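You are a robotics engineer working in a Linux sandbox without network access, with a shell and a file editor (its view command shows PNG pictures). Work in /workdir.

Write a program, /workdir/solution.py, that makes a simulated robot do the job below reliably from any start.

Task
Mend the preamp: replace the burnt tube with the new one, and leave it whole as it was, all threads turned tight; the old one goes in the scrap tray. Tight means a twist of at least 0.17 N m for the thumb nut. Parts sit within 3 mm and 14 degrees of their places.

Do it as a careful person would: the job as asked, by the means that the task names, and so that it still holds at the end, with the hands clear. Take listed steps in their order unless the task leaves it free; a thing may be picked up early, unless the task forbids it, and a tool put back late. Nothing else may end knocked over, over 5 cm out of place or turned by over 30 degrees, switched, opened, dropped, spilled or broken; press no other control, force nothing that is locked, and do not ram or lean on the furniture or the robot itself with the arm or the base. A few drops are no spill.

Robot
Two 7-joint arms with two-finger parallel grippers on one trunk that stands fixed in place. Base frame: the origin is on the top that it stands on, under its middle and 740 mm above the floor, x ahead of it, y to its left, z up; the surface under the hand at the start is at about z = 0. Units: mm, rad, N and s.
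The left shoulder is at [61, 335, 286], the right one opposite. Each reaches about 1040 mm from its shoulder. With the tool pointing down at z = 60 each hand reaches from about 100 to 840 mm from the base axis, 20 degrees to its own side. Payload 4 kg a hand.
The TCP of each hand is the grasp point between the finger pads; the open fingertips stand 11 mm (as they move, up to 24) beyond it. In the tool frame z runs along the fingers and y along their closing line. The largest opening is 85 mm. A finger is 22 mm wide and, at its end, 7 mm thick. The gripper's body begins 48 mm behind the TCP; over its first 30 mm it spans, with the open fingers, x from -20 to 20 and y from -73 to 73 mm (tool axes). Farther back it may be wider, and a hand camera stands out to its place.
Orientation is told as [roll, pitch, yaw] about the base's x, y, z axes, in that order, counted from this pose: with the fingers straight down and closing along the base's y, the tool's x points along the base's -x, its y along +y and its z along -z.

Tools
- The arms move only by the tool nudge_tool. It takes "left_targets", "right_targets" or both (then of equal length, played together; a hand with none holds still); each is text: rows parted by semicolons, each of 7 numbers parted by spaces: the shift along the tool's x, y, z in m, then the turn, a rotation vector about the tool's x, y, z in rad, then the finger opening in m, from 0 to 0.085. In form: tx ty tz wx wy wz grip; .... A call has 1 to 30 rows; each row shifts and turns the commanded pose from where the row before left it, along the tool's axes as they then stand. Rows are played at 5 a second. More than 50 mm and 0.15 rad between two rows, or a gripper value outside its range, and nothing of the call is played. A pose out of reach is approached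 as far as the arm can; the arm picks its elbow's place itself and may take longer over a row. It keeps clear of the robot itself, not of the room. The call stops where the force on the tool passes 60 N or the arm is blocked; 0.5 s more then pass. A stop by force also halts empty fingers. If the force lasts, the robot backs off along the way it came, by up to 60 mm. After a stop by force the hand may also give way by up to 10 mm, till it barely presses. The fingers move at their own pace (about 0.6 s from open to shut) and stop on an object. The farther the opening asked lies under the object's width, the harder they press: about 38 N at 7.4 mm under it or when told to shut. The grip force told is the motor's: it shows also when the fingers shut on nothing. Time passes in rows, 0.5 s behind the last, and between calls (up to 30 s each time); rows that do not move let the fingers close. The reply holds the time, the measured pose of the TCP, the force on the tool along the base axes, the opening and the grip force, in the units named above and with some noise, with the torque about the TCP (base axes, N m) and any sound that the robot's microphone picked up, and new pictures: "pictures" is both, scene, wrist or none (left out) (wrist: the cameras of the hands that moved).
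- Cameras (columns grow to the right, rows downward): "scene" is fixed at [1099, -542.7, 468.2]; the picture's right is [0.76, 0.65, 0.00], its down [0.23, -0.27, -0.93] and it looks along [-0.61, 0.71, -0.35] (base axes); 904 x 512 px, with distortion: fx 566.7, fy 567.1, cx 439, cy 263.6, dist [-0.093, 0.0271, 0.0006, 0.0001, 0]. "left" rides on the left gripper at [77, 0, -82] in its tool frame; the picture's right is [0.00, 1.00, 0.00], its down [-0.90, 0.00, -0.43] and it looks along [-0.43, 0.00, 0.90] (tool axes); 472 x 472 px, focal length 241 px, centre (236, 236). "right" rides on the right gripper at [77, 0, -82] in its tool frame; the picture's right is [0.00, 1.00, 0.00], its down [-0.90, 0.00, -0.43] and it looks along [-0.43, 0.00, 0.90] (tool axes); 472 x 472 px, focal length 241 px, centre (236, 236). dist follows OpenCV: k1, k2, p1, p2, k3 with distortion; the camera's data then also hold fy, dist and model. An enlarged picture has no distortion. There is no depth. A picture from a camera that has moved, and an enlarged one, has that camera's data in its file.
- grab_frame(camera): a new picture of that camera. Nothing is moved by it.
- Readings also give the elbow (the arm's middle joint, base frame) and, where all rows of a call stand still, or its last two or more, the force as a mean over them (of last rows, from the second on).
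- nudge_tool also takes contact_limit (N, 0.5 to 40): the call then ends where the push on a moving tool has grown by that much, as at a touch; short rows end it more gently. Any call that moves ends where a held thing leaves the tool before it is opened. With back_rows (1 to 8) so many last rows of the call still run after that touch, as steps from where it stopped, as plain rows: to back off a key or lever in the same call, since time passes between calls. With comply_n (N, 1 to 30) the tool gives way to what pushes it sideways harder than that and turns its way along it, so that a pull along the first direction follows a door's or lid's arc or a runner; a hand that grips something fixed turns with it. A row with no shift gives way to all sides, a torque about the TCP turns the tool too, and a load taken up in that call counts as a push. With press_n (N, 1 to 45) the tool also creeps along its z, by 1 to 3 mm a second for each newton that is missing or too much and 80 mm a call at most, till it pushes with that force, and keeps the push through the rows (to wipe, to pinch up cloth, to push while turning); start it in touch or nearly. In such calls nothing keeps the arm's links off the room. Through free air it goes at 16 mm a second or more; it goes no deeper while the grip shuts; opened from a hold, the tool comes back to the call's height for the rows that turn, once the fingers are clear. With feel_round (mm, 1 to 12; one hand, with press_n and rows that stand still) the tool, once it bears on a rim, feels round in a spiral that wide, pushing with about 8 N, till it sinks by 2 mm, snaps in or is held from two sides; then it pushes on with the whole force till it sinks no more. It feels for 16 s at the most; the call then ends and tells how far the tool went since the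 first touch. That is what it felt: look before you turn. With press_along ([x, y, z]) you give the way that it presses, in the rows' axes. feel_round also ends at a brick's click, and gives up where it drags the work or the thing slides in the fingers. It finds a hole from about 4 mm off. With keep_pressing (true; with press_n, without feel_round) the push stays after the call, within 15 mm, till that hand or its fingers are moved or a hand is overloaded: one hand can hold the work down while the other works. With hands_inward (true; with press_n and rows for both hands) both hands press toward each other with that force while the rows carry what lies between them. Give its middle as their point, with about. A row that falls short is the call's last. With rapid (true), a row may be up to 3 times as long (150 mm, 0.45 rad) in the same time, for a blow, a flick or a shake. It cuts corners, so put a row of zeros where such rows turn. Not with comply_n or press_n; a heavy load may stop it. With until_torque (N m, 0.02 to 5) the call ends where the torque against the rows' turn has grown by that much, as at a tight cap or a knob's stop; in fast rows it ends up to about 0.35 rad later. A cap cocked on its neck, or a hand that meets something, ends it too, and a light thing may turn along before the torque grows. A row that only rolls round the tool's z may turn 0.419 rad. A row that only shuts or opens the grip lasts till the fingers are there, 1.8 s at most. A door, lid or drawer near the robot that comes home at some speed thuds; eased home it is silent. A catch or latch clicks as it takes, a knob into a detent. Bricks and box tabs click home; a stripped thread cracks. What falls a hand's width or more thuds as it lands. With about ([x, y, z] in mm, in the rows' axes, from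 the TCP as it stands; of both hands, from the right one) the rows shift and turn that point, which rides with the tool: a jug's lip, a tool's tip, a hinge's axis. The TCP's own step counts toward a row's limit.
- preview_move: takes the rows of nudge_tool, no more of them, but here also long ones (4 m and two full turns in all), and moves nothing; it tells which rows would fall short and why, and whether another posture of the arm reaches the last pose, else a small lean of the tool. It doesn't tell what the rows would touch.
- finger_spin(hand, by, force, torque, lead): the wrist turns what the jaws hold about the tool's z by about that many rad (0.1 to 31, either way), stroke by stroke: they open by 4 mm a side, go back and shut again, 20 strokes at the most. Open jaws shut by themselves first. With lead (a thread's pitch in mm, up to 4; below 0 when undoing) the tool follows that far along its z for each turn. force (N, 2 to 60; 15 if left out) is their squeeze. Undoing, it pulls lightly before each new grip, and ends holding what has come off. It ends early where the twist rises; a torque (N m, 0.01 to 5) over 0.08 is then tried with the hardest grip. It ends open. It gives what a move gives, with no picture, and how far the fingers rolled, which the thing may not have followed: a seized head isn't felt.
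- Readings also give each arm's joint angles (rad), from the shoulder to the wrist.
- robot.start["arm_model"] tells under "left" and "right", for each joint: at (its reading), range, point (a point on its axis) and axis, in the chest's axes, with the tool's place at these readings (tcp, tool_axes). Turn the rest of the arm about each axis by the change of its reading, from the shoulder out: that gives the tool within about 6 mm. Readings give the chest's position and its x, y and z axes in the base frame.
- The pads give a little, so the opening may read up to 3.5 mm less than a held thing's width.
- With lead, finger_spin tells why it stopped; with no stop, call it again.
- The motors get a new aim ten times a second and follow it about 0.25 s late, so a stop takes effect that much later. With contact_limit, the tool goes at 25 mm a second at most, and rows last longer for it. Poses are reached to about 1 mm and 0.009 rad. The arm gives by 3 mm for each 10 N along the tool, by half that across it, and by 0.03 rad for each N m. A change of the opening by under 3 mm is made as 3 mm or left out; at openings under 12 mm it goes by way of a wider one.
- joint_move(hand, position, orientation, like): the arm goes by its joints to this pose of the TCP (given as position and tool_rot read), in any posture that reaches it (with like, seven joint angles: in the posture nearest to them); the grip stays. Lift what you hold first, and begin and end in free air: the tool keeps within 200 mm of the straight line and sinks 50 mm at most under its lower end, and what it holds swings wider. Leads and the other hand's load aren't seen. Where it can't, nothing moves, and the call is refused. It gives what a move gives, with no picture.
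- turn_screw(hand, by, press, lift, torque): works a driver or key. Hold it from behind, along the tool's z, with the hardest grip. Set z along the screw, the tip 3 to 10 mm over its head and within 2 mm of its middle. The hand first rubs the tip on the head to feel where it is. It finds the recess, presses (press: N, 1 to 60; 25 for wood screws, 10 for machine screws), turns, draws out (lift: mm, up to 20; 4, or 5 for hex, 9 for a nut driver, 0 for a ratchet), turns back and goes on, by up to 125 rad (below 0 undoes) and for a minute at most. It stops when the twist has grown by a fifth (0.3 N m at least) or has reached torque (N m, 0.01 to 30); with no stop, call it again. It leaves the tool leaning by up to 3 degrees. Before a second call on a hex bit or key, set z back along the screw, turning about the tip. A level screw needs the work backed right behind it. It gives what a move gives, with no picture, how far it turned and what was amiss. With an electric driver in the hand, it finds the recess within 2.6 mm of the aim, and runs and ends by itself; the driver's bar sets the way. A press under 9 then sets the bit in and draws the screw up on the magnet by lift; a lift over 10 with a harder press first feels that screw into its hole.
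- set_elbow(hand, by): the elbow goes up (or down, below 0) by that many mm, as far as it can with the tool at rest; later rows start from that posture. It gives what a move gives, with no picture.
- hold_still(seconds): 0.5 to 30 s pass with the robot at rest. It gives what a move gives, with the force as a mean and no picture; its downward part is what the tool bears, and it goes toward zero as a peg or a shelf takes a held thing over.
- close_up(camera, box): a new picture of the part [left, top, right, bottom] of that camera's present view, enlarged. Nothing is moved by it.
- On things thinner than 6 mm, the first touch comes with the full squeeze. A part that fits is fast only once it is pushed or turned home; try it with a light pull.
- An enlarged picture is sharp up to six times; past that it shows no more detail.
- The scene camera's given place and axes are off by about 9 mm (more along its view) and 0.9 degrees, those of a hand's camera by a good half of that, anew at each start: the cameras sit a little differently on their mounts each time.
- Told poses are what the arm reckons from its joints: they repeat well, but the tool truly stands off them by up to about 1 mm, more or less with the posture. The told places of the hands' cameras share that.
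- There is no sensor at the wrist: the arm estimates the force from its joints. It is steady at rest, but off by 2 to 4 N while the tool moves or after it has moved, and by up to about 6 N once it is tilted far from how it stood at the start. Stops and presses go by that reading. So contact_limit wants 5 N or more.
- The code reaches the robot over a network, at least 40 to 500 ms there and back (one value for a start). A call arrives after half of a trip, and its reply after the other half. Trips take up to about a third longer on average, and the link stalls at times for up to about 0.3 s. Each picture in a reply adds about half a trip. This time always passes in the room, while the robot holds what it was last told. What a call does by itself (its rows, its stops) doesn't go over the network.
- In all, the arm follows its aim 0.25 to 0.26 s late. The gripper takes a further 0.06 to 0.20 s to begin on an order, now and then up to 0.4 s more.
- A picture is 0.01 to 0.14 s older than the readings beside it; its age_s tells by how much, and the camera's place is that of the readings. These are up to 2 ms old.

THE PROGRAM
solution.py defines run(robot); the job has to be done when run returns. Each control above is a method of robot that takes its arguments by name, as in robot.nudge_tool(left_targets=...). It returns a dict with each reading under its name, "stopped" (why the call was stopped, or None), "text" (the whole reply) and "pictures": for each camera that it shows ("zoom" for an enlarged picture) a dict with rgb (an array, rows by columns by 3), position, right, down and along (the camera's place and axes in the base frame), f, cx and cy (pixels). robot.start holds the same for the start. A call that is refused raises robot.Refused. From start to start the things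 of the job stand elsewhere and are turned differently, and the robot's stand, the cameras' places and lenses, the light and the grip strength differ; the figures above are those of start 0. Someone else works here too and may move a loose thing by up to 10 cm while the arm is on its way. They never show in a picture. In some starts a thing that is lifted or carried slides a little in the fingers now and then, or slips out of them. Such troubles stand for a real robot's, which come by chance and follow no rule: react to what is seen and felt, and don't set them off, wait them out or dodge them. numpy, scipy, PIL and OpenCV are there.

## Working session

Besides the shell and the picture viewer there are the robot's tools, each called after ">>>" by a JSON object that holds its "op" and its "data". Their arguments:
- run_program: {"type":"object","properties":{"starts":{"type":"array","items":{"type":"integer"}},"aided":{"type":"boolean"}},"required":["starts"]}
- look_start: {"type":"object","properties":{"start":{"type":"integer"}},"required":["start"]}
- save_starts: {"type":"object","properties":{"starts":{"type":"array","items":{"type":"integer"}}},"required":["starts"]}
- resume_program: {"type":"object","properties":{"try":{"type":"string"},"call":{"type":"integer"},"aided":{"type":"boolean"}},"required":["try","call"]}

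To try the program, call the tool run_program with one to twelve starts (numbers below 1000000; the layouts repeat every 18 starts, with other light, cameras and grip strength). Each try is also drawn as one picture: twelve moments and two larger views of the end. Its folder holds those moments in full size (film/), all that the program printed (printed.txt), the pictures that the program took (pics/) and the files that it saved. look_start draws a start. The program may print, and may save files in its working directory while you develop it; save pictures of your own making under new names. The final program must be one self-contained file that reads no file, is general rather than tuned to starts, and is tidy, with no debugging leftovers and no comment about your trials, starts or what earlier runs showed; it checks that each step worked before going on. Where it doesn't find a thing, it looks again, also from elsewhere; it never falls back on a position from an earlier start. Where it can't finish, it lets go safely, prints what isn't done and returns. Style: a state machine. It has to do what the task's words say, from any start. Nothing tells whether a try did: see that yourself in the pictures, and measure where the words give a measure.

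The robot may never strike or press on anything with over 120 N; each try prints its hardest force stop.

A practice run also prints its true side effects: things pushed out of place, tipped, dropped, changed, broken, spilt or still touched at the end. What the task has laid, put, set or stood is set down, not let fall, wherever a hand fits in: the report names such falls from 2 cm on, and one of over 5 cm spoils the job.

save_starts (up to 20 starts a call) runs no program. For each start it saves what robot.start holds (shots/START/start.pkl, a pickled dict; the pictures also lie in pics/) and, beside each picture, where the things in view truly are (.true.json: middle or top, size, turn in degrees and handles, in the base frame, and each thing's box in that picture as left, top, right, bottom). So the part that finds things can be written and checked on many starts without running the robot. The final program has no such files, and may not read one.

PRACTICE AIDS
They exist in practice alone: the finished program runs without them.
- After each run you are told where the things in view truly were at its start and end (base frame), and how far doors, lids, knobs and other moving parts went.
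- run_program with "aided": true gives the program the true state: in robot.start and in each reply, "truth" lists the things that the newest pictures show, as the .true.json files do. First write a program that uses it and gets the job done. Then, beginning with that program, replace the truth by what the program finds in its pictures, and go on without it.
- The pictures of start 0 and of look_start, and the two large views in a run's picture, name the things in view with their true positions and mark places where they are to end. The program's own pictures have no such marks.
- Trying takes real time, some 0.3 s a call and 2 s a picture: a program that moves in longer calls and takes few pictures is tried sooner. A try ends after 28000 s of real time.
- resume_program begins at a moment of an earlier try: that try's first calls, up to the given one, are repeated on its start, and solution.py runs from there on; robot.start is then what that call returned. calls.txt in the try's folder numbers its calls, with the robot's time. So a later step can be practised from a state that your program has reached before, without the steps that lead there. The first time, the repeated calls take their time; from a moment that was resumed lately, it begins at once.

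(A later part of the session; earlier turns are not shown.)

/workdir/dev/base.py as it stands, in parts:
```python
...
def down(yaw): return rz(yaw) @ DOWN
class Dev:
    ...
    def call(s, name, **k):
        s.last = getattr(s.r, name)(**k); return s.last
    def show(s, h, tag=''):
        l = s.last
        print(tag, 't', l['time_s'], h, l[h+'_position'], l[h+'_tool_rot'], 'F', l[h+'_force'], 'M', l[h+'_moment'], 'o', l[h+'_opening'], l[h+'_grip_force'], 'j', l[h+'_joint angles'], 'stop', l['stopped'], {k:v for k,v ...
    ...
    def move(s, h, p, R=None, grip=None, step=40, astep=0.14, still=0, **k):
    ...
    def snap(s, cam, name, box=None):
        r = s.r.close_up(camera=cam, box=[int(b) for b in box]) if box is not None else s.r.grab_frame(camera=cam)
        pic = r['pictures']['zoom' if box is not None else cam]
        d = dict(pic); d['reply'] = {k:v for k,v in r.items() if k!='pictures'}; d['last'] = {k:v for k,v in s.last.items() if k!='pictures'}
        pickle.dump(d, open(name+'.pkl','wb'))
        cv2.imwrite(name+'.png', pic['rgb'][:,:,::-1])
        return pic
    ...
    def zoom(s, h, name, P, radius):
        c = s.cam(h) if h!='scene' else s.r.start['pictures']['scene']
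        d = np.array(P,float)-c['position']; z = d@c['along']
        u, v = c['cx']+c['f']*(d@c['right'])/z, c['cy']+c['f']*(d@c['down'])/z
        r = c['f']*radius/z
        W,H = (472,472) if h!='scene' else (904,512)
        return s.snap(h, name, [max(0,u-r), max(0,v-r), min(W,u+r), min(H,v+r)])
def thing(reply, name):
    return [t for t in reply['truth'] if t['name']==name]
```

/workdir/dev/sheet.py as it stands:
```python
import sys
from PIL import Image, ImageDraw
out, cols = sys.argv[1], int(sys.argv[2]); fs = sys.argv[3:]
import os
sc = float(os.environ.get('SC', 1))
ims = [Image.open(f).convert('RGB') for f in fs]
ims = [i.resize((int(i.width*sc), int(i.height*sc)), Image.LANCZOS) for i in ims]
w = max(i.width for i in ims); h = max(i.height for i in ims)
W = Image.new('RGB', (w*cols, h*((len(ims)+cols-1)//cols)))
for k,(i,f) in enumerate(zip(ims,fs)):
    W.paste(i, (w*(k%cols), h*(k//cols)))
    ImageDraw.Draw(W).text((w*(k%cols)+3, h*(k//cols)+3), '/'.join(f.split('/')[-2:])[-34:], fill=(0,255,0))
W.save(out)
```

View /tmp/s1.png

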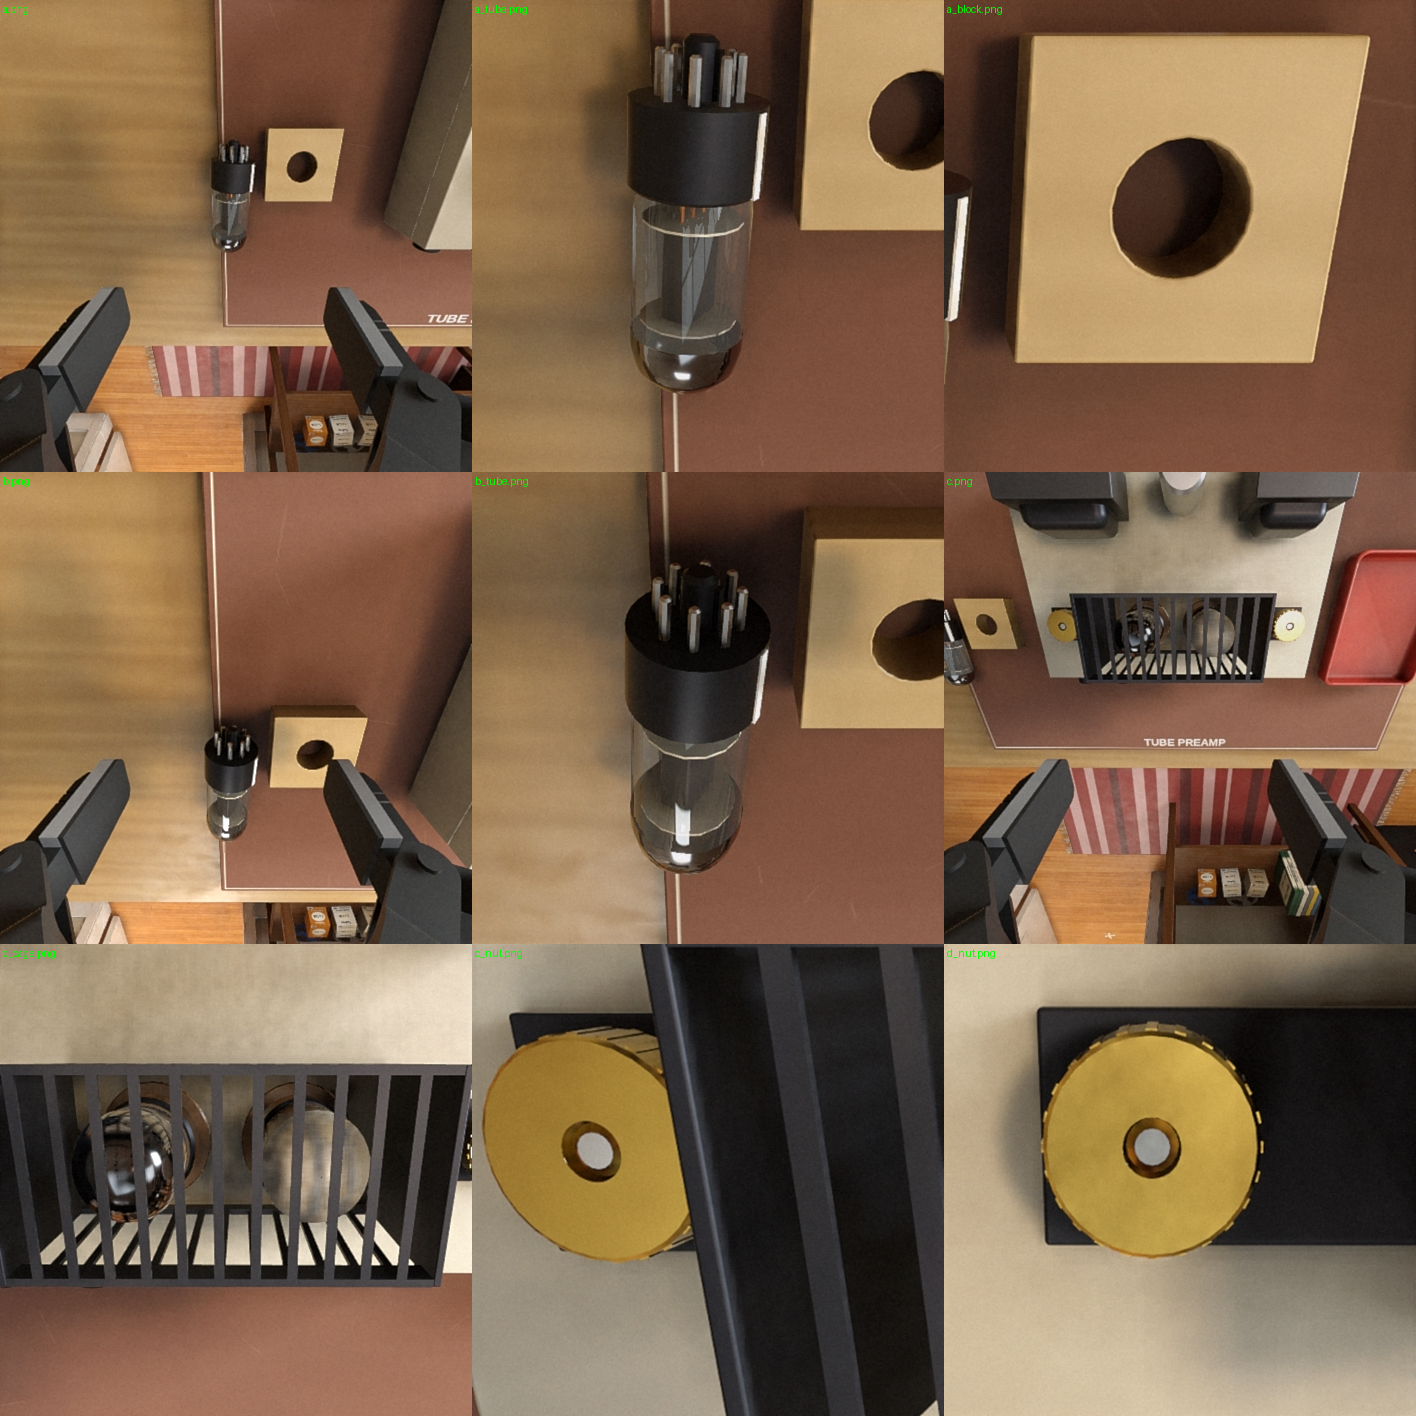

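View /tmp/s2.png

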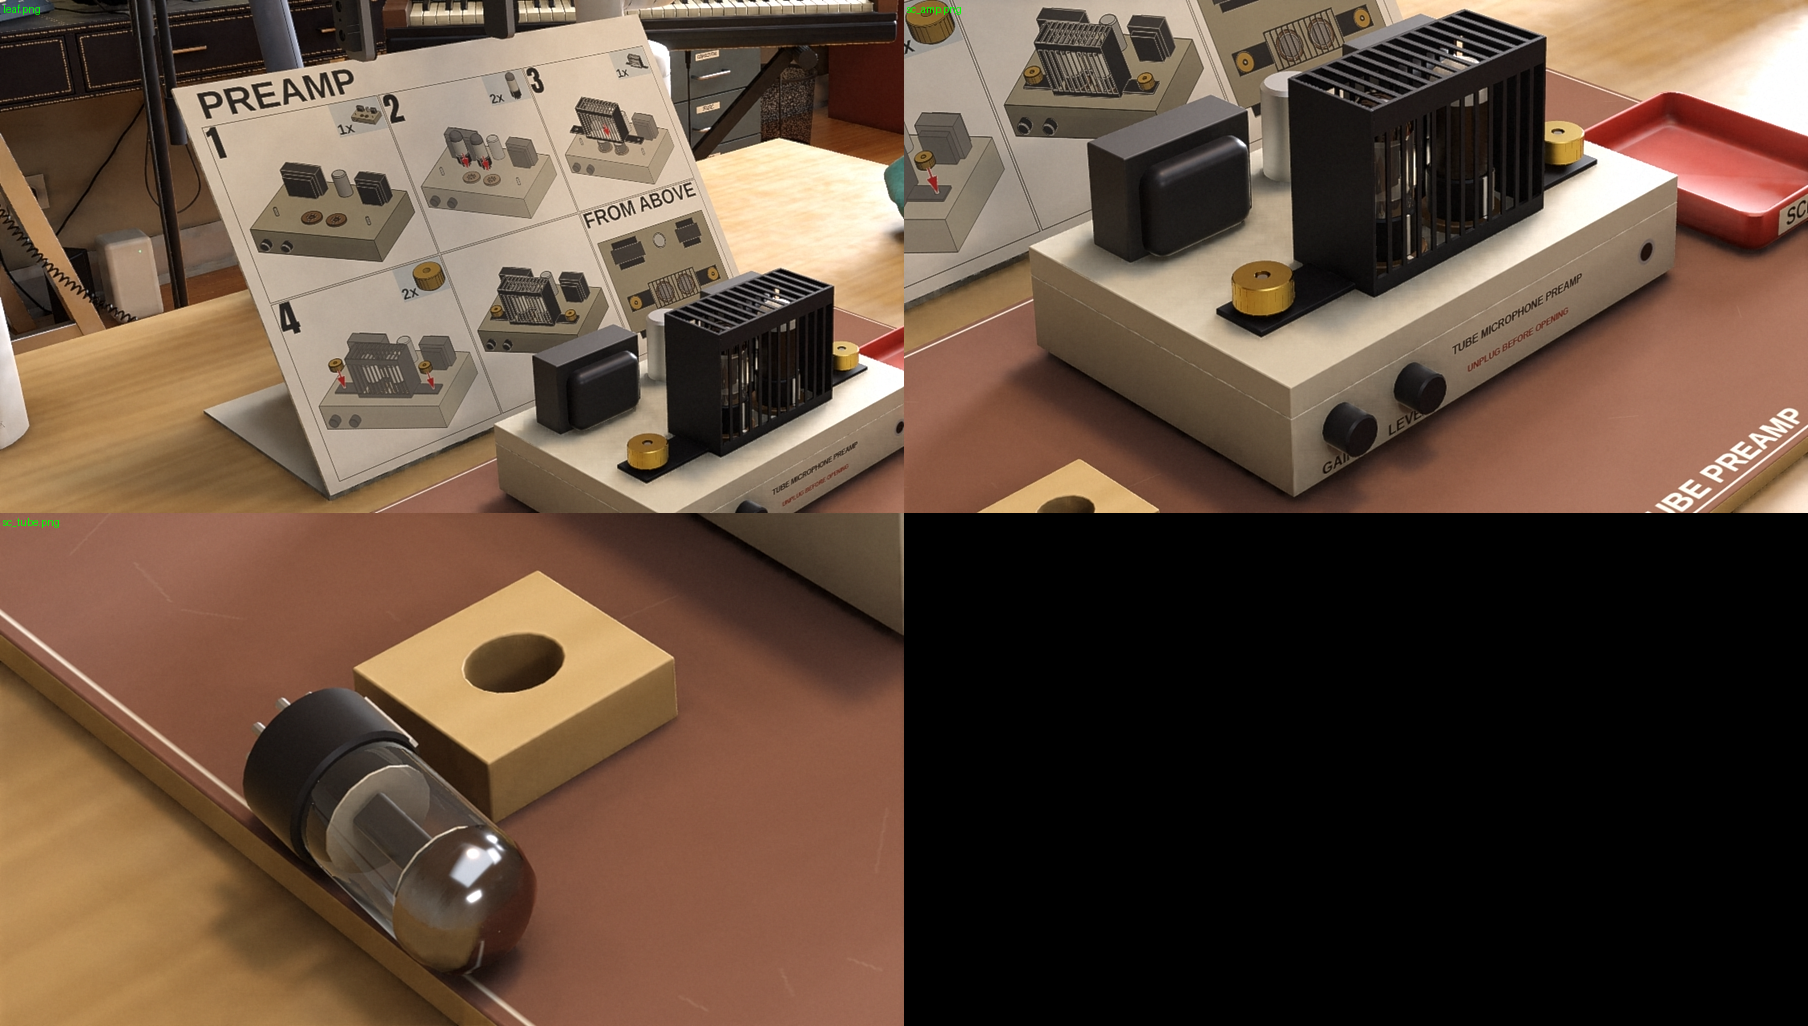

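```bash
cd /workdir/dev; cat > e2.py <<'EOF'
def run(robot):
    d = Dev(robot)
    h='right'
    d.move('left',[400,330,400], down(-0.8))
    d.move(h,[555,-84,260],down(-2.3)); d.show(h)
    d.move(h,[555,-84,260],down(-1.5*math.pi), grip=40); d.show(h)
    d.snap(h,'a')
    d.move(h,[555,-84,110], step=20); d.show(h)
    d.snap(h,'b'); d.zoom('scene','sb',[555,-84,120],110)
    d.move(h,[555,-84,93], step=10, contact_limit=8); d.show(h)
    d.snap(h,'c'); d.zoom(h,'cz',[555,-84,75],35); d.zoom('scene','sc',[555,-84,90],50)
    r=d.call('finger_spin', hand=h, by=-1.0, force=30, lead=-1.0); print(r['text'][-600:]); d.show(h)
    d.zoom('scene','sd',[555,-84,120],110); print(thing(d.r.grab_frame(camera=h),'thumb nut'))
    r=d.call('finger_spin', hand=h, by=-6.0, force=30, lead=-1.0); print(r['text'][-600:]); d.show(h)
    d.zoom('scene','se',[555,-84,120],110); print(thing(d.r.grab_frame(camera=h),'thumb nut'))
EOF
cat base.py e2.py > ../solution.py
```

```text
(no output)
```

>>> {"op": "run_program", "data": {"starts": [0], "aided": true}}

```text
start 0: the program ran to its end; ended at 43 s after 17 calls; force stops 0; side effects: preamp cage is still touched; picture: runs/003_start0/film.png
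truly, at the start (base frame, mm): tube cage middle [555.0, 10.0, 106.0], turned 90.0 degrees; tube middle [555.0, -15.0, 96.0], turned 90.0 degrees; tube middle [584.0, -240.0, 24.0], turned -90.0 degrees; thumb nut middle [555.0, -84.0, 73.0], turned 90.0 degrees; thumb nut middle [555.0, 104.0, 73.0], turned 90.0 degrees; burnt tube middle [555.0, 35.0, 96.0], turned 90.0 degrees; scrap tray top [560.0, 225.0, 13.0], turned 90.0 degrees; tube preamp middle [527.0, 10.0, 61.0], turned 90.0 degrees; preamp leaflet middle [250.0, 20.0, 133.0], turned 90.0 degrees; brown work board middle [560.0, 20.0, 13.0], turned 90.0 degrees
truly, at the end (base frame, mm): tube cage middle [555.0, 10.0, 106.0], turned 90.0 degrees; tube middle [555.0, -15.0, 96.0], turned 90.0 degrees; tube middle [584.0, -240.0, 24.0], turned -90.0 degrees; thumb nut middle [555.0, -84.0, 74.0], turned 167.0 degrees; thumb nut middle [555.0, 104.0, 73.0], turned 90.0 degrees; burnt tube middle [555.0, 35.0, 96.0], turned 90.0 degrees; scrap tray top [560.0, 225.0, 13.0], turned 90.0 degrees; tube preamp middle [527.0, 10.0, 61.0], turned 90.0 degrees; brown work board middle [560.0, 20.0, 13.0], turned 90.0 degrees; preamp leaflet middle [250.0, 20.0, 133.0], turned 90.0 degrees; scrap tray middle [560.0, 225.0, 20.0], turned 90.0 degrees; teal band shirt middle [351.0, 581.0, 35.0], its own corners (two of the hem, then the upper outer ends) [[291.0, 557.0, 1.0], [342.0, 604.0, 1.0], [457.0, 570.0, 1.0], [376.0, 542.0, 1.0]], the middle of its top edge [367.0, 560.0, 77.0], 17% lying open
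M [0.16, -0.51, 0.07] o 40.5 0.1 j [0.658, 0.775, 0.358, 1.4, -0.293, 1.021, -1.81] stop None {}
 t 15.5 right [555.5, -83.9, 92.1] [0.0, -0.002, 1.571] F [-4.4, -2.3, 1.1] M [0.48, -0.66, 0.01] o 40.5 0.1 j [0.654, 0.798, 0.353, 1.415, -0.304, 0.981, -1.801] stop None {}
ft_opening: 85.3
left_grip_force: 0.0
left_joint angles: [-0.922, 0.738, -1.969, 1.47, 0.716, 1.911, 3.06]
left_elbow: [217.1, 561.1, 601.0]
right_position: [554.6, -84.1, 93.3]
right_tool_rot: [0.002, -0.013, 1.946]
right_force: [-3.5, 0.9, 1.5]
right_mean force: [-3.65, 0.92, 1.63]
right_moment: [0.0, -0.5, -0.35]
right_opening: 37.7
right_grip_force: 0.1
right_joint angles: [0.595, 0.785, 0.255, 1.414, -0.232, 0.97, -1.477]
right_elbow: [310.0, -166.9, 582.1]
chest position: [-0.1, -0.1, 285.8]
chest axes: [[1.0, 0.0, 0.0], [0.0, 1.0, 0.0], [0.0, 0.0, 1.0]]
fingers rolled: -0.995
strokes: 2
 t 29.9 right [554.6, -84.1, 93.3] [0.002, -0.013, 1.946] F [-3.5, 0.9, 1.5] M [0.0, -0.5, -0.35] o 37.7 0.1 j [0.595, 0.785, 0.255, 1.414, -0.232, 0.97, -1.477] stop None {'fingers rolled': -0.995, 'strokes': 2}
[{'name': 'thumb nut', 'centre': [555.0, -84.0, 74.0], 'size': [25.0, 25.0, 15.0], 'yaw': 146.0, 'tilt': 0, 'foot_top_z': [66.0, 81.0]}, {'name': 'thumb nut', 'centre': [555.0, 104.0, 73.0], 'size': [25.0, 25.0, 15.0], 'yaw': 90.0, 'tilt': 0, 'foot_top_z': [66.0, 81.0]}]
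8, -1.969, 1.47, 0.716, 1.911, 3.06]
left_elbow: [217.1, 561.1, 601.0]
right_position: [556.9, -86.7, 93.5]
right_tool_rot: [0.005, -0.045, 2.388]
right_force: [-0.9, -3.7, 0.3]
right_mean force: [-1.27, -3.76, 0.65]
right_moment: [0.31, -0.34, -0.12]
right_opening: 37.2
right_grip_force: 0.1
right_joint angles: [0.499, 0.796, 0.127, 1.379, -0.155, 1.0, -1.079]
right_elbow: [326.9, -189.9, 580.0]
chest position: [-0.1, -0.1, 285.8]
chest axes: [[1.0, 0.0, 0.0], [0.0, 1.0, 0.0], [0.0, 0.0, 1.0]]
fingers rolled: -0.454
strokes: 2
stopped: it turns too hard, or the strokes slip, at about 1.30 N m
 t 43.0 right [556.9, -86.7, 93.5] [0.005, -0.045, 2.388] F [-0.9, -3.7, 0.3] M [0.31, -0.34, -0.12] o 37.2 0.1 j [0.499, 0.796, 0.127, 1.379, -0.155, 1.0, -1.079] stop it turns too hard, or the strokes slip, at about 1.30 N m {'fingers rolled': -0.454, 'strokes': 2}
[{'name': 'thumb nut', 'centre': [555.0, -84.0, 74.0], 'size': [25.0, 25.0, 15.0], 'yaw': 167.0, 'tilt': 0, 'foot_top_z': [66.0, 81.0]}, {'name': 'thumb nut', 'centre': [555.0, 104.0, 73.0], 'size': [25.0, 25.0, 15.0], 'yaw': 90.0, 'tilt': 0, 'foot_top_z': [66.0, 81.0]}]
```

```bash
cd /workdir/runs/003_start0; cut -c1-220 printed.txt | head -5; cat calls.txt | tr '\n' ';'; SC=0.75 python3 ../../dev/sheet.py /tmp/s1.png 2 sb.png sc.png sd.png se.png;  python3 ../../dev/sheet.py /tmp/s2.png 3 a.png c.png cz.png
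```

```text
 t 7.4 right [554.9, -83.5, 260.2] [0.002, -0.004, -2.299] F [-3.7, -0.2, 0.9] M [0.21, -0.66, 0.05] o 85.3 0.1 j [0.387, 0.628, -0.143, 1.133, 0.087, 1.389, 0.323] stop None {}
 t 11.6 right [555.4, -84.1, 259.6] [-0.002, -0.004, 1.569] F [-3.2, 0.4, 1.0] M [0.14, -0.52, 0.02] o 40.5 0.0 j [0.663, 0.628, 0.4, 1.157, -0.237, 1.395, -1.866] stop None {}
 t 13.9 right [555.1, -83.9, 109.3] [0.002, -0.002, 1.571] F [-4.7, -1.0, 1.3] M [0.16, -0.51, 0.07] o 40.5 0.1 j [0.658, 0.775, 0.358, 1.4, -0.293, 1.021, -1.81] stop None {}
 t 15.5 right [555.5, -83.9, 92.1] [0.0, -0.002, 1.571] F [-4.4, -2.3, 1.1] M [0.48, -0.66, 0.01] o 40.5 0.1 j [0.654, 0.798, 0.353, 1.415, -0.304, 0.981, -1.801] stop None {}
ft_opening: 85.3
1 3.4 s nudge_tool;2 7.4 s nudge_tool;3 11.6 s nudge_tool;4 11.7 s grab_frame;5 13.9 s nudge_tool;6 13.9 s grab_frame;7 14.2 s close_up;8 15.5 s nudge_tool;9 15.6 s grab_frame;10 15.7 s close_up;11 15.8 s close_up;12 29.9 s finger_spin;13 30.0 s close_up;14 30.1 s grab_frame;15 43.0 s finger_spin;16 43.1 s close_up;17 43.2 s grab_frame;
```

View /tmp/s1.png

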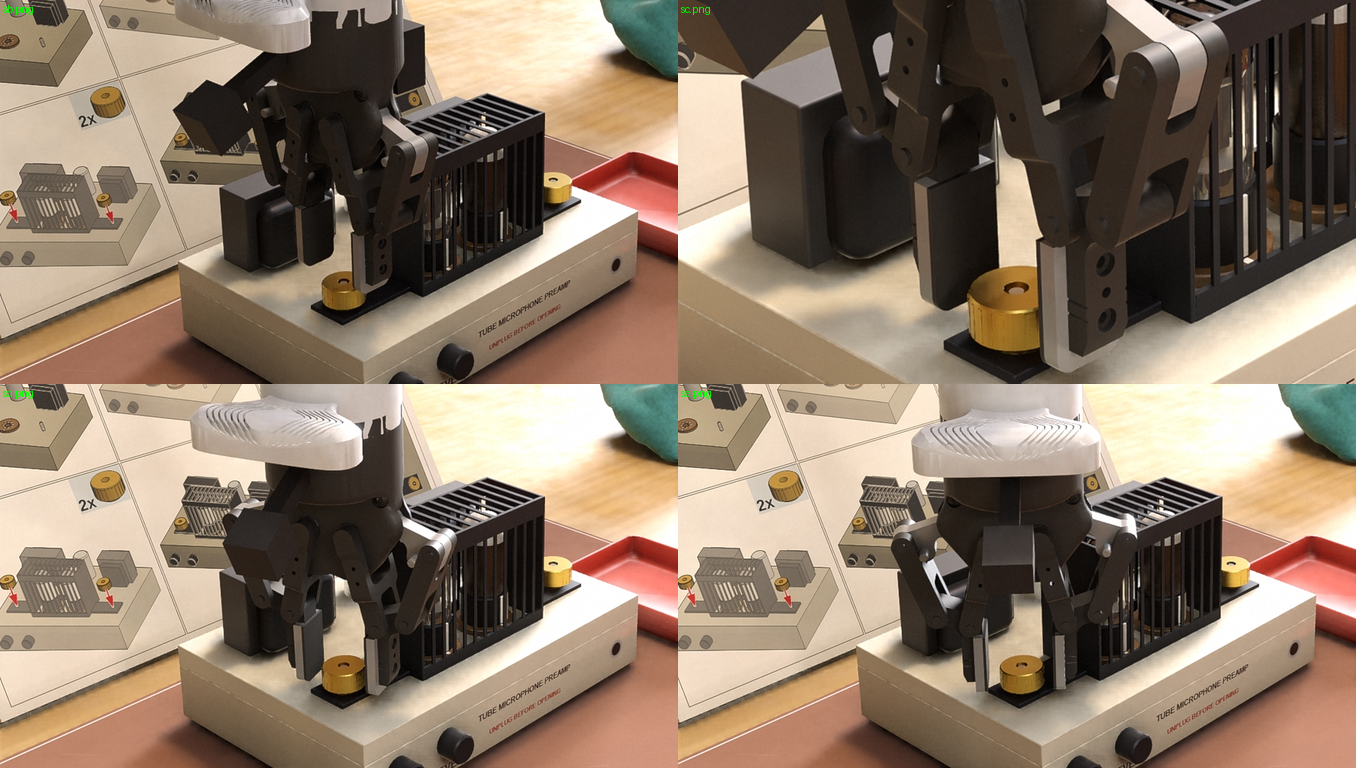

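View /tmp/s2.png

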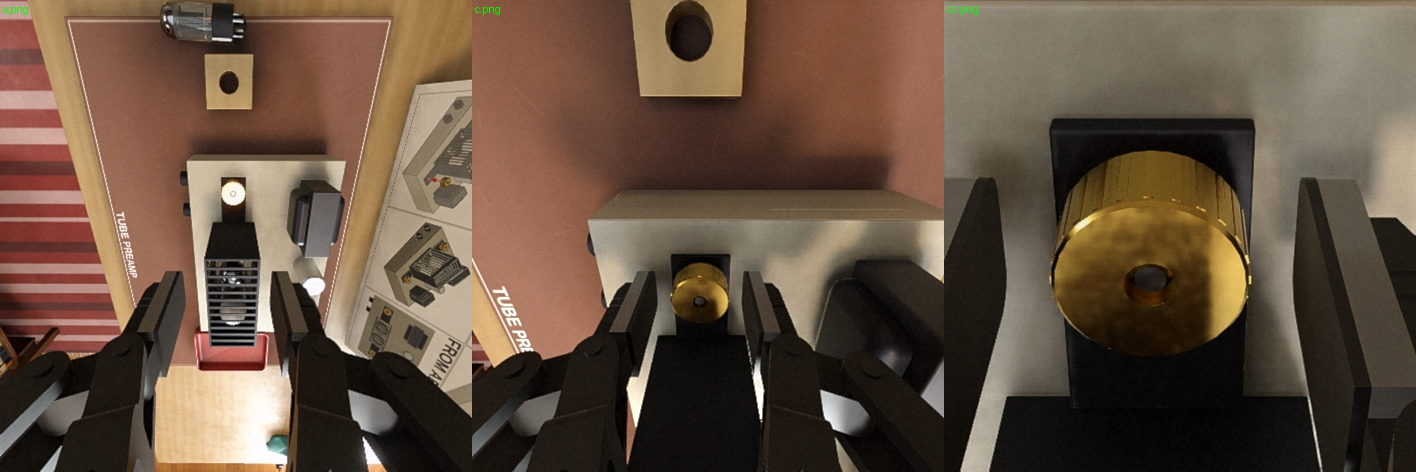

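```bash
cd /workdir/dev; cat >> base.py <<'EOF'
def brief(d,h):
    l=d.last
    return 't%.1f p%s yaw%.3f F%s M%s o%.1f g%.0f %s'%(l['time_s'],l[h+'_position'],l[h+'_tool_rot'][2],l.get(h+'_mean force',l[h+'_force']),l[h+'_moment'],l[h+'_opening'],l[h+'_grip_force'],l['stopped'] or '')+' '.join(str(v) for k,v in l.items() if 'sound' in k or 'heard' in k)
def truth(d,name,cam='right'):
    return [(t['centre'],t['yaw'],t['tilt'],t['foot_top_z']) for t in thing(d.r.grab_frame(camera=cam),name) if 'centre' in t]
EOF
cat > e3.py <<'EOF'
def run(robot):
    d = Dev(robot)
    h='right'; Y=-1.5*math.pi; A=0.6
    d.move('left',[400,330,400], down(-0.8))
    d.move(h,[555,-84,260],down(-2.3))
    d.move(h,[555,-84,260],down(Y), grip=34)
    d.move(h,[555,-84,110], step=20)
    z=93.0
    d.move(h,[555,-84,z], step=10, contact_limit=8); print(brief(d,h))
    pitch=1.0
    for k in range(60):
        d.move(h,[555,-84,z],down(Y-A),grip=34,astep=0.41)
        d.move(h,[555,-84,z],grip=15); a=brief(d,h)
        z+=pitch*2*A/6.283
        d.move(h,[555,-84,z],down(Y+A),astep=0.149,still=2); b=brief(d,h)
        d.move(h,[555,-84,z+3],still=3); c=brief(d,h)
        print(k,a,'\n  ',b,'\n  ',c)
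        up=d.last[h+'_position'][2]-z
        if k%3==0: print(truth(d,'thumb nut')[0])
        if up>2.3 and k>3:
            d.zoom('scene','s%d'%k,[555,-84,90],50); d.zoom(h,'h%d'%k,[555,-84,75],35)
            d.move(h,[555,-84,z+15],step=3,contact_limit=10,still=2); print('lift',brief(d,h))
            if not d.last['stopped']: break
        d.move(h,[555,-84,z]); d.move(h,[555,-84,z],grip=34)
    print(truth(d,'thumb nut'))
    d.zoom('scene','send',[555,-84,90],50); d.zoom(h,'hend',[555,-84,85],35)
EOF
cat base.py e3.py > ../solution.py
```

```text
(no output)
```

>>> {"op": "run_program", "data": {"starts": [0], "aided": true}}

```text
start 0: the program ran to its end; ended at 549 s after 388 calls; force stops 0; side effects: none; picture: runs/004_start0/film.png
truly, at the start (base frame, mm): tube cage middle [555.0, 10.0, 106.0], turned 90.0 degrees; tube middle [555.0, -15.0, 96.0], turned 90.0 degrees; tube middle [584.0, -240.0, 24.0], turned -90.0 degrees; thumb nut middle [555.0, -84.0, 73.0], turned 90.0 degrees; thumb nut middle [555.0, 104.0, 73.0], turned 90.0 degrees; burnt tube middle [555.0, 35.0, 96.0], turned 90.0 degrees; scrap tray top [560.0, 225.0, 13.0], turned 90.0 degrees; tube preamp middle [527.0, 10.0, 61.0], turned 90.0 degrees; preamp leaflet middle [250.0, 20.0, 133.0], turned 90.0 degrees; brown work board middle [560.0, 20.0, 13.0], turned 90.0 degrees
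truly, at the end (base frame, mm): tube cage middle [555.0, 10.0, 106.0], turned 90.0 degrees; tube middle [555.0, -15.0, 96.0], turned 90.0 degrees; tube middle [584.0, -240.0, 24.0], turned -89.0 degrees; thumb nut middle [556.0, -84.0, 79.0], turned -105.0 degrees; thumb nut middle [555.0, 104.0, 73.0], turned 90.0 degrees; burnt tube middle [555.0, 35.0, 96.0], turned 90.0 degrees; scrap tray top [560.0, 225.0, 13.0], turned 90.0 degrees; tube preamp middle [527.0, 10.0, 61.0], turned 90.0 degrees; brown work board middle [560.0, 20.0, 13.0], turned 90.0 degrees; preamp leaflet middle [250.0, 20.0, 133.0], turned 90.0 degrees; scrap tray middle [560.0, 225.0, 20.0], turned 90.0 degrees; teal band shirt middle [351.0, 581.0, 35.0], its own corners (two of the hem, then the upper outer ends) [[291.0, 557.0, 1.0], [342.0, 604.0, 1.0], [457.0, 570.0, 1.0], [376.0, 542.0, 1.0]], the middle of its top edge [367.0, 560.0, 77.0], 17% lying open
0.0])
52 t479.2 p[555.1, -84.1, 92.3] yaw0.969 F[-4.3, 0.16, 2.02] M[0.14, -0.63, 0.03] o24.4 g31  
   t482.0 p[555.3, -84.4, 93.0] yaw2.171 F[-4.42, -0.09, 1.35] M[0.11, -0.64, -0.16] o24.4 g31  
   t483.3 p[555.2, -84.4, 95.3] yaw2.171 F[-4.86, 1.08, 1.66] M[-0.08, -0.76, -0.24] o24.4 g31 
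53 t488.1 p[555.3, -84.0, 92.3] yaw0.973 F[-1.99, -0.71, 1.0] M[0.38, -0.45, -0.06] o24.4 g30  
   t490.9 p[555.2, -84.4, 92.4] yaw2.173 F[-5.0, 0.76, 2.24] M[-0.12, -0.66, -0.23] o24.4 g30  
   t492.8 p[555.0, -84.5, 95.3] yaw2.173 F[-3.91, 1.22, 1.72] M[-0.08, -0.57, -0.23] o24.4 g38 
54 t497.6 p[555.3, -84.0, 92.5] yaw0.969 F[-3.3, 0.19, 2.57] M[0.17, -0.52, -0.21] o24.4 g31  
   t500.4 p[555.1, -84.2, 92.5] yaw2.170 F[-3.86, 0.55, 1.22] M[0.09, -0.49, -0.01] o24.4 g30  
   t501.7 p[555.4, -83.8, 96.1] yaw2.170 F[-3.7, 0.59, 0.43] M[0.08, -0.54, -0.09] o24.4 g30 
([555.0, -84.0, 83.0], -88.0, 0, [75.0, 90.0])
55 t506.5 p[555.5, -84.2, 92.5] yaw0.972 F[-4.63, -1.39, 3.27] M[0.34, -0.61, -0.08] o24.4 g30  
   t509.3 p[555.1, -84.2, 92.4] yaw2.171 F[-4.24, 1.18, 1.21] M[-0.01, -0.64, -0.02] o24.4 g31  
   t510.6 p[555.4, -84.1, 95.7] yaw2.171 F[-3.03, -0.05, 1.21] M[0.12, -0.56, 0.08] o24.4 g31 
56 t515.3 p[555.4, -84.0, 92.8] yaw0.972 F[-4.22, 1.83, 1.99] M[-0.06, -0.68, -0.16] o24.4 g37  
   t518.1 p[555.2, -84.2, 92.8] yaw2.172 F[-3.06, -1.81, 3.22] M[0.41, -0.55, -0.07] o24.4 g37  
   t519.4 p[555.3, -84.2, 95.5] yaw2.170 F[-2.35, 0.35, 1.49] M[0.14, -0.34, -0.15] o24.4 g38 
57 t524.1 p[555.3, -84.0, 92.9] yaw0.972 F[-4.23, 2.24, 1.04] M[-0.32, -0.63, 0.01] o24.8 g32  
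   t526.9 p[555.1, -83.9, 92.9] yaw2.169 F[-2.9, -0.01, 2.13] M[0.31, -0.42, -0.12] o24.8 g31  
   t528.3 p[555.0, -83.8, 95.6] yaw2.169 F[-2.91, 0.44, -0.35] M[0.24, -0.32, -0.14] o24.8 g31 
([555.0, -84.0, 82.0], 118.0, 0, [75.0, 90.0])
58 t533.5 p[555.2, -83.8, 92.9] yaw0.974 F[-3.59, 0.76, 2.34] M[0.05, -0.68, -0.15] o24.8 g37  
   t536.3 p[555.2, -83.9, 92.9] yaw2.171 F[-3.13, -0.27, 0.81] M[0.16, -0.6, -0.07] o24.8 g37  
   t537.6 p[555.2, -83.9, 95.8] yaw2.171 F[-3.35, 0.01, -0.93] M[0.13, -0.54, -0.06] o24.8 g38 
59 t542.3 p[555.4, -83.7, 93.1] yaw0.972 F[-3.33, -0.59, 1.26] M[0.29, -0.62, -0.13] o24.8 g32  
   t545.1 p[555.8, -83.9, 93.1] yaw2.171 F[-4.06, 0.09, 1.94] M[0.17, -0.52, -0.06] o24.8 g32  
   t546.5 p[555.6, -84.3, 94.9] yaw2.171 F[-4.61, 0.42, 0.53] M[-0.01, -0.66, -0.14] o24.8 g31 
[([556.0, -84.0, 79.0], -105.0, 0, [72.0, 87.0]), ([555.0, 104.0, 73.0], 90.0, 0, [66.0, 81.0])]
```

```bash
cd /workdir/runs/004_start0; python3 - <<'EOF'
import re
L=open('printed.txt').read().split('\n')
out=[]
for l in L:
    m=re.search(r'p\[[^,]*, [^,]*, ([^\]]*)\] yaw(\S+) F\[[^,]*, [^,]*, ([^\]]*)\] M\[[^,]*, [^,]*, ([^\]]*)\] o(\S+) g(\S+)(.*)',l)
    if m:
        k=l.split()[0]
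        s='z%s F%.1f M%s o%s%s'%(m[1],float(m[3]),m[4],m[5],m[7].rstrip()[:40])
        if k.isdigit(): out.append(k+': '+s)
        elif out: out[-1]+=' | '+('LIFT ' if k=='lift' else '')+s
    elif l.startswith('('): out[-1]+='  '+l[15:].replace('.0','')
print('\n'.join(out[:12]+out[12::3]))
EOF
ls *.png
```

```text
0: z92.7 F2.3 M-0.03 o24.4 | z92.9 F3.8 M-0.01 o24.4 | z92.9 F-3.5 M0.01 o24.4   74], 159, 0, [66, 81])
1: z92.9 F2.8 M-0.06 o24.4 | z93.1 F2.7 M-0.35 o24.4 | z93.1 F-4.5 M-0.38 o24.4
2: z92.6 F4.3 M-0.02 o24.8 | z92.5 F2.4 M-0.11 o24.8 | z92.5 F-3.1 M-0.06 o24.8
3: z92.7 F1.0 M-0.13 o24.8 | z92.9 F2.8 M-0.04 o24.8 | z92.9 F-4.7 M-0.03 o24.8   74], 5, 0, [67, 82])
4: z93.3 F2.2 M-0.16 o24.8 | z93.5 F4.5 M-0.06 o24.8 | z93.5 F-3.0 M-0.04 o24.8
5: z93.1 F3.8 M0.06 o24.8 | z93.2 F3.6 M-0.13 o24.8 | z93.2 F-2.6 M-0.11 o24.8
6: z92.7 F0.5 M0.06 o24.8 | z92.8 F1.2 M0.16 o24.8 | z92.8 F-6.3 M0.14 o24.8   75], -149, 0, [67, 82])
7: z92.7 F2.0 M-0.08 o24.8 | z93.2 F2.1 M-0.19 o24.8 | z93.2 F-5.2 M-0.16 o24.8
8: z92.9 F2.7 M-0.08 o24.8 | z93.1 F0.7 M0.01 o24.8 | z93.1 F-6.7 M0.03 o24.8
9: z93.1 F1.7 M-0.15 o24.8 | z93.3 F0.8 M0.0 o24.8 | z93.3 F-6.2 M0.0 o24.8   75], 57, 0, [68, 83])
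10: z92.8 F-0.1 M0.03 o24.8 | z93.0 F1.1 M0.04 o24.8 | z93.0 F-6.3 M0.05 o24.8
11: z93.0 F0.4 M-0.12 o24.8 | z93.2 F4.2 M-0.12 o24.8 | z93.2 F-0.6 M-0.12 o24.8
12: z92.4 F1.0 M-0.12 o24.8 | z92.6 F2.8 M-0.17 o24.8 | z92.6 F-4.4 M-0.18 o24.8   76], -96, 0, [68, 83])
15: z92.9 F0.2 M0.08 o24.8 | z93.0 F3.7 M0.08 o24.8 | z93.1 F-2.9 M0.1 o24.8   77], 110, 0, [69, 84])
18: z92.7 F0.5 M-0.14 o24.4 | z92.7 F0.7 M0.08 o24.4 | z92.7 F-6.6 M0.08 o24.4   77], -43, 0, [70, 85])
21: z92.3 F1.4 M-0.06 o24.8 | z92.5 F1.4 M-0.13 o24.8 | z92.6 F-5.9 M-0.13 o24.8   78], 162, 0, [70, 85])
24: z92.7 F3.5 M0.0 o24.8 | z92.8 F0.7 M-0.11 o24.8 | z92.8 F-6.6 M-0.1 o24.8   78], 8, 0, [71, 86])
27: z92.6 F1.9 M-0.16 o24.8 | z92.8 F0.6 M-0.04 o24.8 | z92.8 F-6.7 M-0.05 o24.8   79], -146, 0, [71, 86])
30: z93.0 F1.3 M-0.07 o24.8 | z93.1 F3.5 M-0.05 o24.8 | z93.1 F-3.6 M-0.05 o24.8   79], 60, 0, [72, 87])
33: z92.8 F2.5 M-0.17 o24.4 | z92.8 F-0.2 M0.05 o24.4 | z96.1 F0.0 M0.01 o24.4   82], -93, 0, [75, 90])
36: z92.3 F1.5 M-0.02 o24.4 | z92.4 F2.1 M-0.04 o24.4 | z95.5 F2.2 M-0.13 o24.4   83], 114, 1, [75, 90])
39: z92.3 F1.9 M0.07 o24.4 | z92.3 F1.0 M0.0 o24.4 | z95.2 F-0.2 M-0.17 o24.4   82], -41, 0, [75, 90])
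42: z92.7 F0.6 M-0.15 o24.8 | z92.7 F1.3 M0.05 o24.8 | z95.6 F0.9 M-0.15 o24.8   82], 165, 1, [75, 90])
45: z92.8 F1.7 M-0.1 o24.8 | z92.8 F1.4 M-0.01 o24.8 | z95.6 F2.1 M0.0 o24.8   83], 12, 1, [75, 90])
48: z92.8 F0.9 M-0.04 o24.8 | z92.9 F1.0 M-0.03 o24.8 | z95.7 F0.5 M-0.14 o24.8   82], -142, 1, [75, 90])
51: z92.4 F2.2 M-0.17 o24.4 | z92.5 F1.8 M0.08 o24.4 | z95.4 F0.8 M-0.2 o24.4   82], 66, 0, [75, 90])
54: z92.5 F2.6 M-0.21 o24.4 | z92.5 F1.2 M-0.01 o24.4 | z96.1 F0.4 M-0.09 o24.4   83], -88, 0, [75, 90])
57: z92.9 F1.0 M0.01 o24.8 | z92.9 F2.1 M-0.12 o24.8 | z95.6 F-0.3 M-0.14 o24.8   82], 118, 0, [75, 90])
film.png
hend.png
send.png
```

```bash
cd /workdir/dev; cat > e4.py <<'EOF'
def run(robot):
    d = Dev(robot); h='right'
    t0=time.time()
    d.move(h,[555,-184,260],down(-1.5)); print(brief(d,h))
    def raw(rows,tag,**k):
        d.call('nudge_tool',right_targets='; '.join(rows),**k); print(tag,brief(d,h)[:48], d.last[h+'_tool_rot'],'%.1f'%(time.time()-t0))
    raw(['0 0 0 0 0 0 0.085']*2,'still')
    raw(['0 0 0 0 0 0 0.085']*2,'still')
    raw(['0 0 -0.00004 0 0 0 0.085']*30,'+1.2 tiny')
    raw(['0 0 -0.00004 0 0 0 0.085']*30,'+1.2 tiny')
    raw(['0 0 -0.00008 0 0 0 0.085']*30,'+2.4 tiny')
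    raw(['0 0 -0.00014 0 0 0 0.085']*30,'+4.2 tiny')
    raw(['0 0 -0.00014 0 0 0.02 0.085']*30,'+4.2 tiny roll')
    raw(['0 0 -0.001 0 0 -0.4 0.085']*2,'+2 roll .4')
    for i in range(5): raw(['0.0002 0 0 0 0 0 0.085'],'x.2')
    for i in range(5): raw(['0 0.0005 0 0 0 0 0.085'],'y.5')
    for i in range(3):
        raw(['0 0 0.02 0 0 0 0.085'],'dn'); raw(['0 0 -0.02 0 0 0 0.085'],'up')
    raw(['0 0 0 0 0 0.4 0.034']*3,'roll')
    raw(['0 0 0 0 0 0 0.034']*3,'still')
EOF
cat base.py e4.py > ../solution.py
```

```text
(no output)
```

>>> {"op": "run_program", "data": {"starts": [0]}}

```text
start 0: the program ran to its end; ended at 56 s after 27 calls; force stops 0; side effects: none; picture: runs/005_start0/film.png
truly, at the start (base frame, mm): tube cage middle [555.0, 10.0, 106.0], turned 90.0 degrees; tube middle [555.0, -15.0, 96.0], turned 90.0 degrees; tube middle [584.0, -240.0, 24.0], turned -90.0 degrees; thumb nut middle [555.0, -84.0, 73.0], turned 90.0 degrees; thumb nut middle [555.0, 104.0, 73.0], turned 90.0 degrees; burnt tube middle [555.0, 35.0, 96.0], turned 90.0 degrees; scrap tray top [560.0, 225.0, 13.0], turned 90.0 degrees; tube preamp middle [527.0, 10.0, 61.0], turned 90.0 degrees; preamp leaflet middle [250.0, 20.0, 133.0], turned 90.0 degrees; brown work board middle [560.0, 20.0, 13.0], turned 90.0 degrees
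truly, at the end (base frame, mm): tube cage middle [555.0, 10.0, 106.0], turned 90.0 degrees; tube middle [555.0, -15.0, 96.0], turned 90.0 degrees; tube middle [584.0, -240.0, 24.0], turned -90.0 degrees; thumb nut middle [555.0, -84.0, 73.0], turned 90.0 degrees; thumb nut middle [555.0, 104.0, 73.0], turned 90.0 degrees; burnt tube middle [555.0, 35.0, 96.0], turned 90.0 degrees; scrap tray top [560.0, 225.0, 13.0], turned 90.0 degrees; tube preamp middle [527.0, 10.0, 61.0], turned 90.0 degrees; brown work board middle [560.0, 20.0, 13.0], turned 90.0 degrees; preamp leaflet middle [250.0, 20.0, 133.0], turned 90.0 degrees
t2.8 p[555.3, -184.8, 260.0] yaw-1.503 F[-3.1, -0.8, 3.9] M[0.07, -0.56, -0.01] o85.3 g0 
still t3.9 p[555.1, -184.4, 260.0] yaw-1.499 F[-3.14,  [0.0, -0.002, -1.499] 1.0
still t4.8 p[555.1, -184.4, 259.9] yaw-1.499 F[-3.11,  [0.0, -0.002, -1.499] 1.3
+1.2 tiny t11.4 p[555.1, -184.4, 259.9] yaw-1.499 F[-3.1,  [0.0, -0.002, -1.499] 2.6
+1.2 tiny t18.0 p[555.1, -184.4, 259.9] yaw-1.499 F[-3.12, [0.0, -0.002, -1.499] 4.3
+2.4 tiny t24.5 p[555.1, -184.1, 262.9] yaw-1.499 F[-3.8,  [0.0, -0.002, -1.499] 6.0
+4.2 tiny t31.1 p[555.0, -184.3, 266.0] yaw-1.499 F[-2.3,  [0.0, -0.002, -1.499] 7.7
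+4.2 tiny roll t37.7 p[554.6, -183.5, 269.5] yaw-2.100 F[-5.3,  [0.002, -0.004, -2.1] 9.6
+2 roll .4 t39.0 p[555.4, -184.9, 271.1] yaw-1.304 F[-3.4,  [0.002, -0.002, -1.304] 10.3
x.2 t39.8 p[555.2, -184.5, 270.9] yaw-1.305 F[-3.5,  [0.0, -0.002, -1.305] 10.5
x.2 t40.5 p[555.3, -184.5, 271.0] yaw-1.305 F[-3.4,  [0.002, -0.002, -1.305] 10.7
x.2 t41.3 p[554.3, -183.2, 271.1] yaw-1.305 F[-3.8,  [0.002, -0.002, -1.305] 10.9
x.2 t42.0 p[554.3, -183.4, 271.1] yaw-1.305 F[-3.7,  [0.002, -0.002, -1.305] 11.1
x.2 t42.8 p[554.3, -183.3, 271.1] yaw-1.305 F[-3.8,  [0.002, -0.002, -1.305] 11.3
y.5 t43.6 p[555.1, -182.8, 271.2] yaw-1.305 F[-2.7,  [0.002, -0.002, -1.305] 11.7
y.5 t44.3 p[555.1, -182.8, 271.2] yaw-1.305 F[-2.8,  [0.002, -0.002, -1.305] 11.9
y.5 t45.1 p[555.9, -182.0, 271.2] yaw-1.305 F[-2.8,  [0.002, -0.002, -1.305] 12.1
y.5 t45.9 p[556.4, -183.0, 271.3] yaw-1.305 F[-3.7,  [0.002, -0.002, -1.305] 12.3
y.5 t46.6 p[557.2, -182.4, 270.9] yaw-1.305 F[-4.1,  [0.002, -0.002, -1.305] 12.5
dn t47.4 p[557.2, -182.2, 251.4] yaw-1.305 F[-3.3,  [0.002, -0.002, -1.305] 12.7
up t48.9 p[557.9, -183.4, 270.9] yaw-1.305 F[-2.7,  [0.002, -0.002, -1.305] 13.0
dn t50.4 p[556.9, -182.8, 251.2] yaw-1.305 F[-3.1,  [0.002, -0.002, -1.305] 13.6
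up t51.3 p[556.7, -181.8, 271.0] yaw-1.305 F[-2.4,  [0.002, -0.002, -1.305] 13.9
dn t52.1 p[557.3, -182.6, 251.4] yaw-1.305 F[-1.4,  [0.002, -0.002, -1.305] 14.1
up t53.0 p[556.8, -182.7, 271.0] yaw-1.305 F[-2.8,  [0.002, -0.002, -1.305] 14.3
roll t54.4 p[557.4, -181.7, 271.3] yaw-2.508 F[-0.9,  [-0.004, 0.0, -2.508] 14.7
still t55.5 p[557.4, -181.9, 271.2] yaw-2.503 F[-0.56, [-0.002, -0.002, -2.503] 15.2
```

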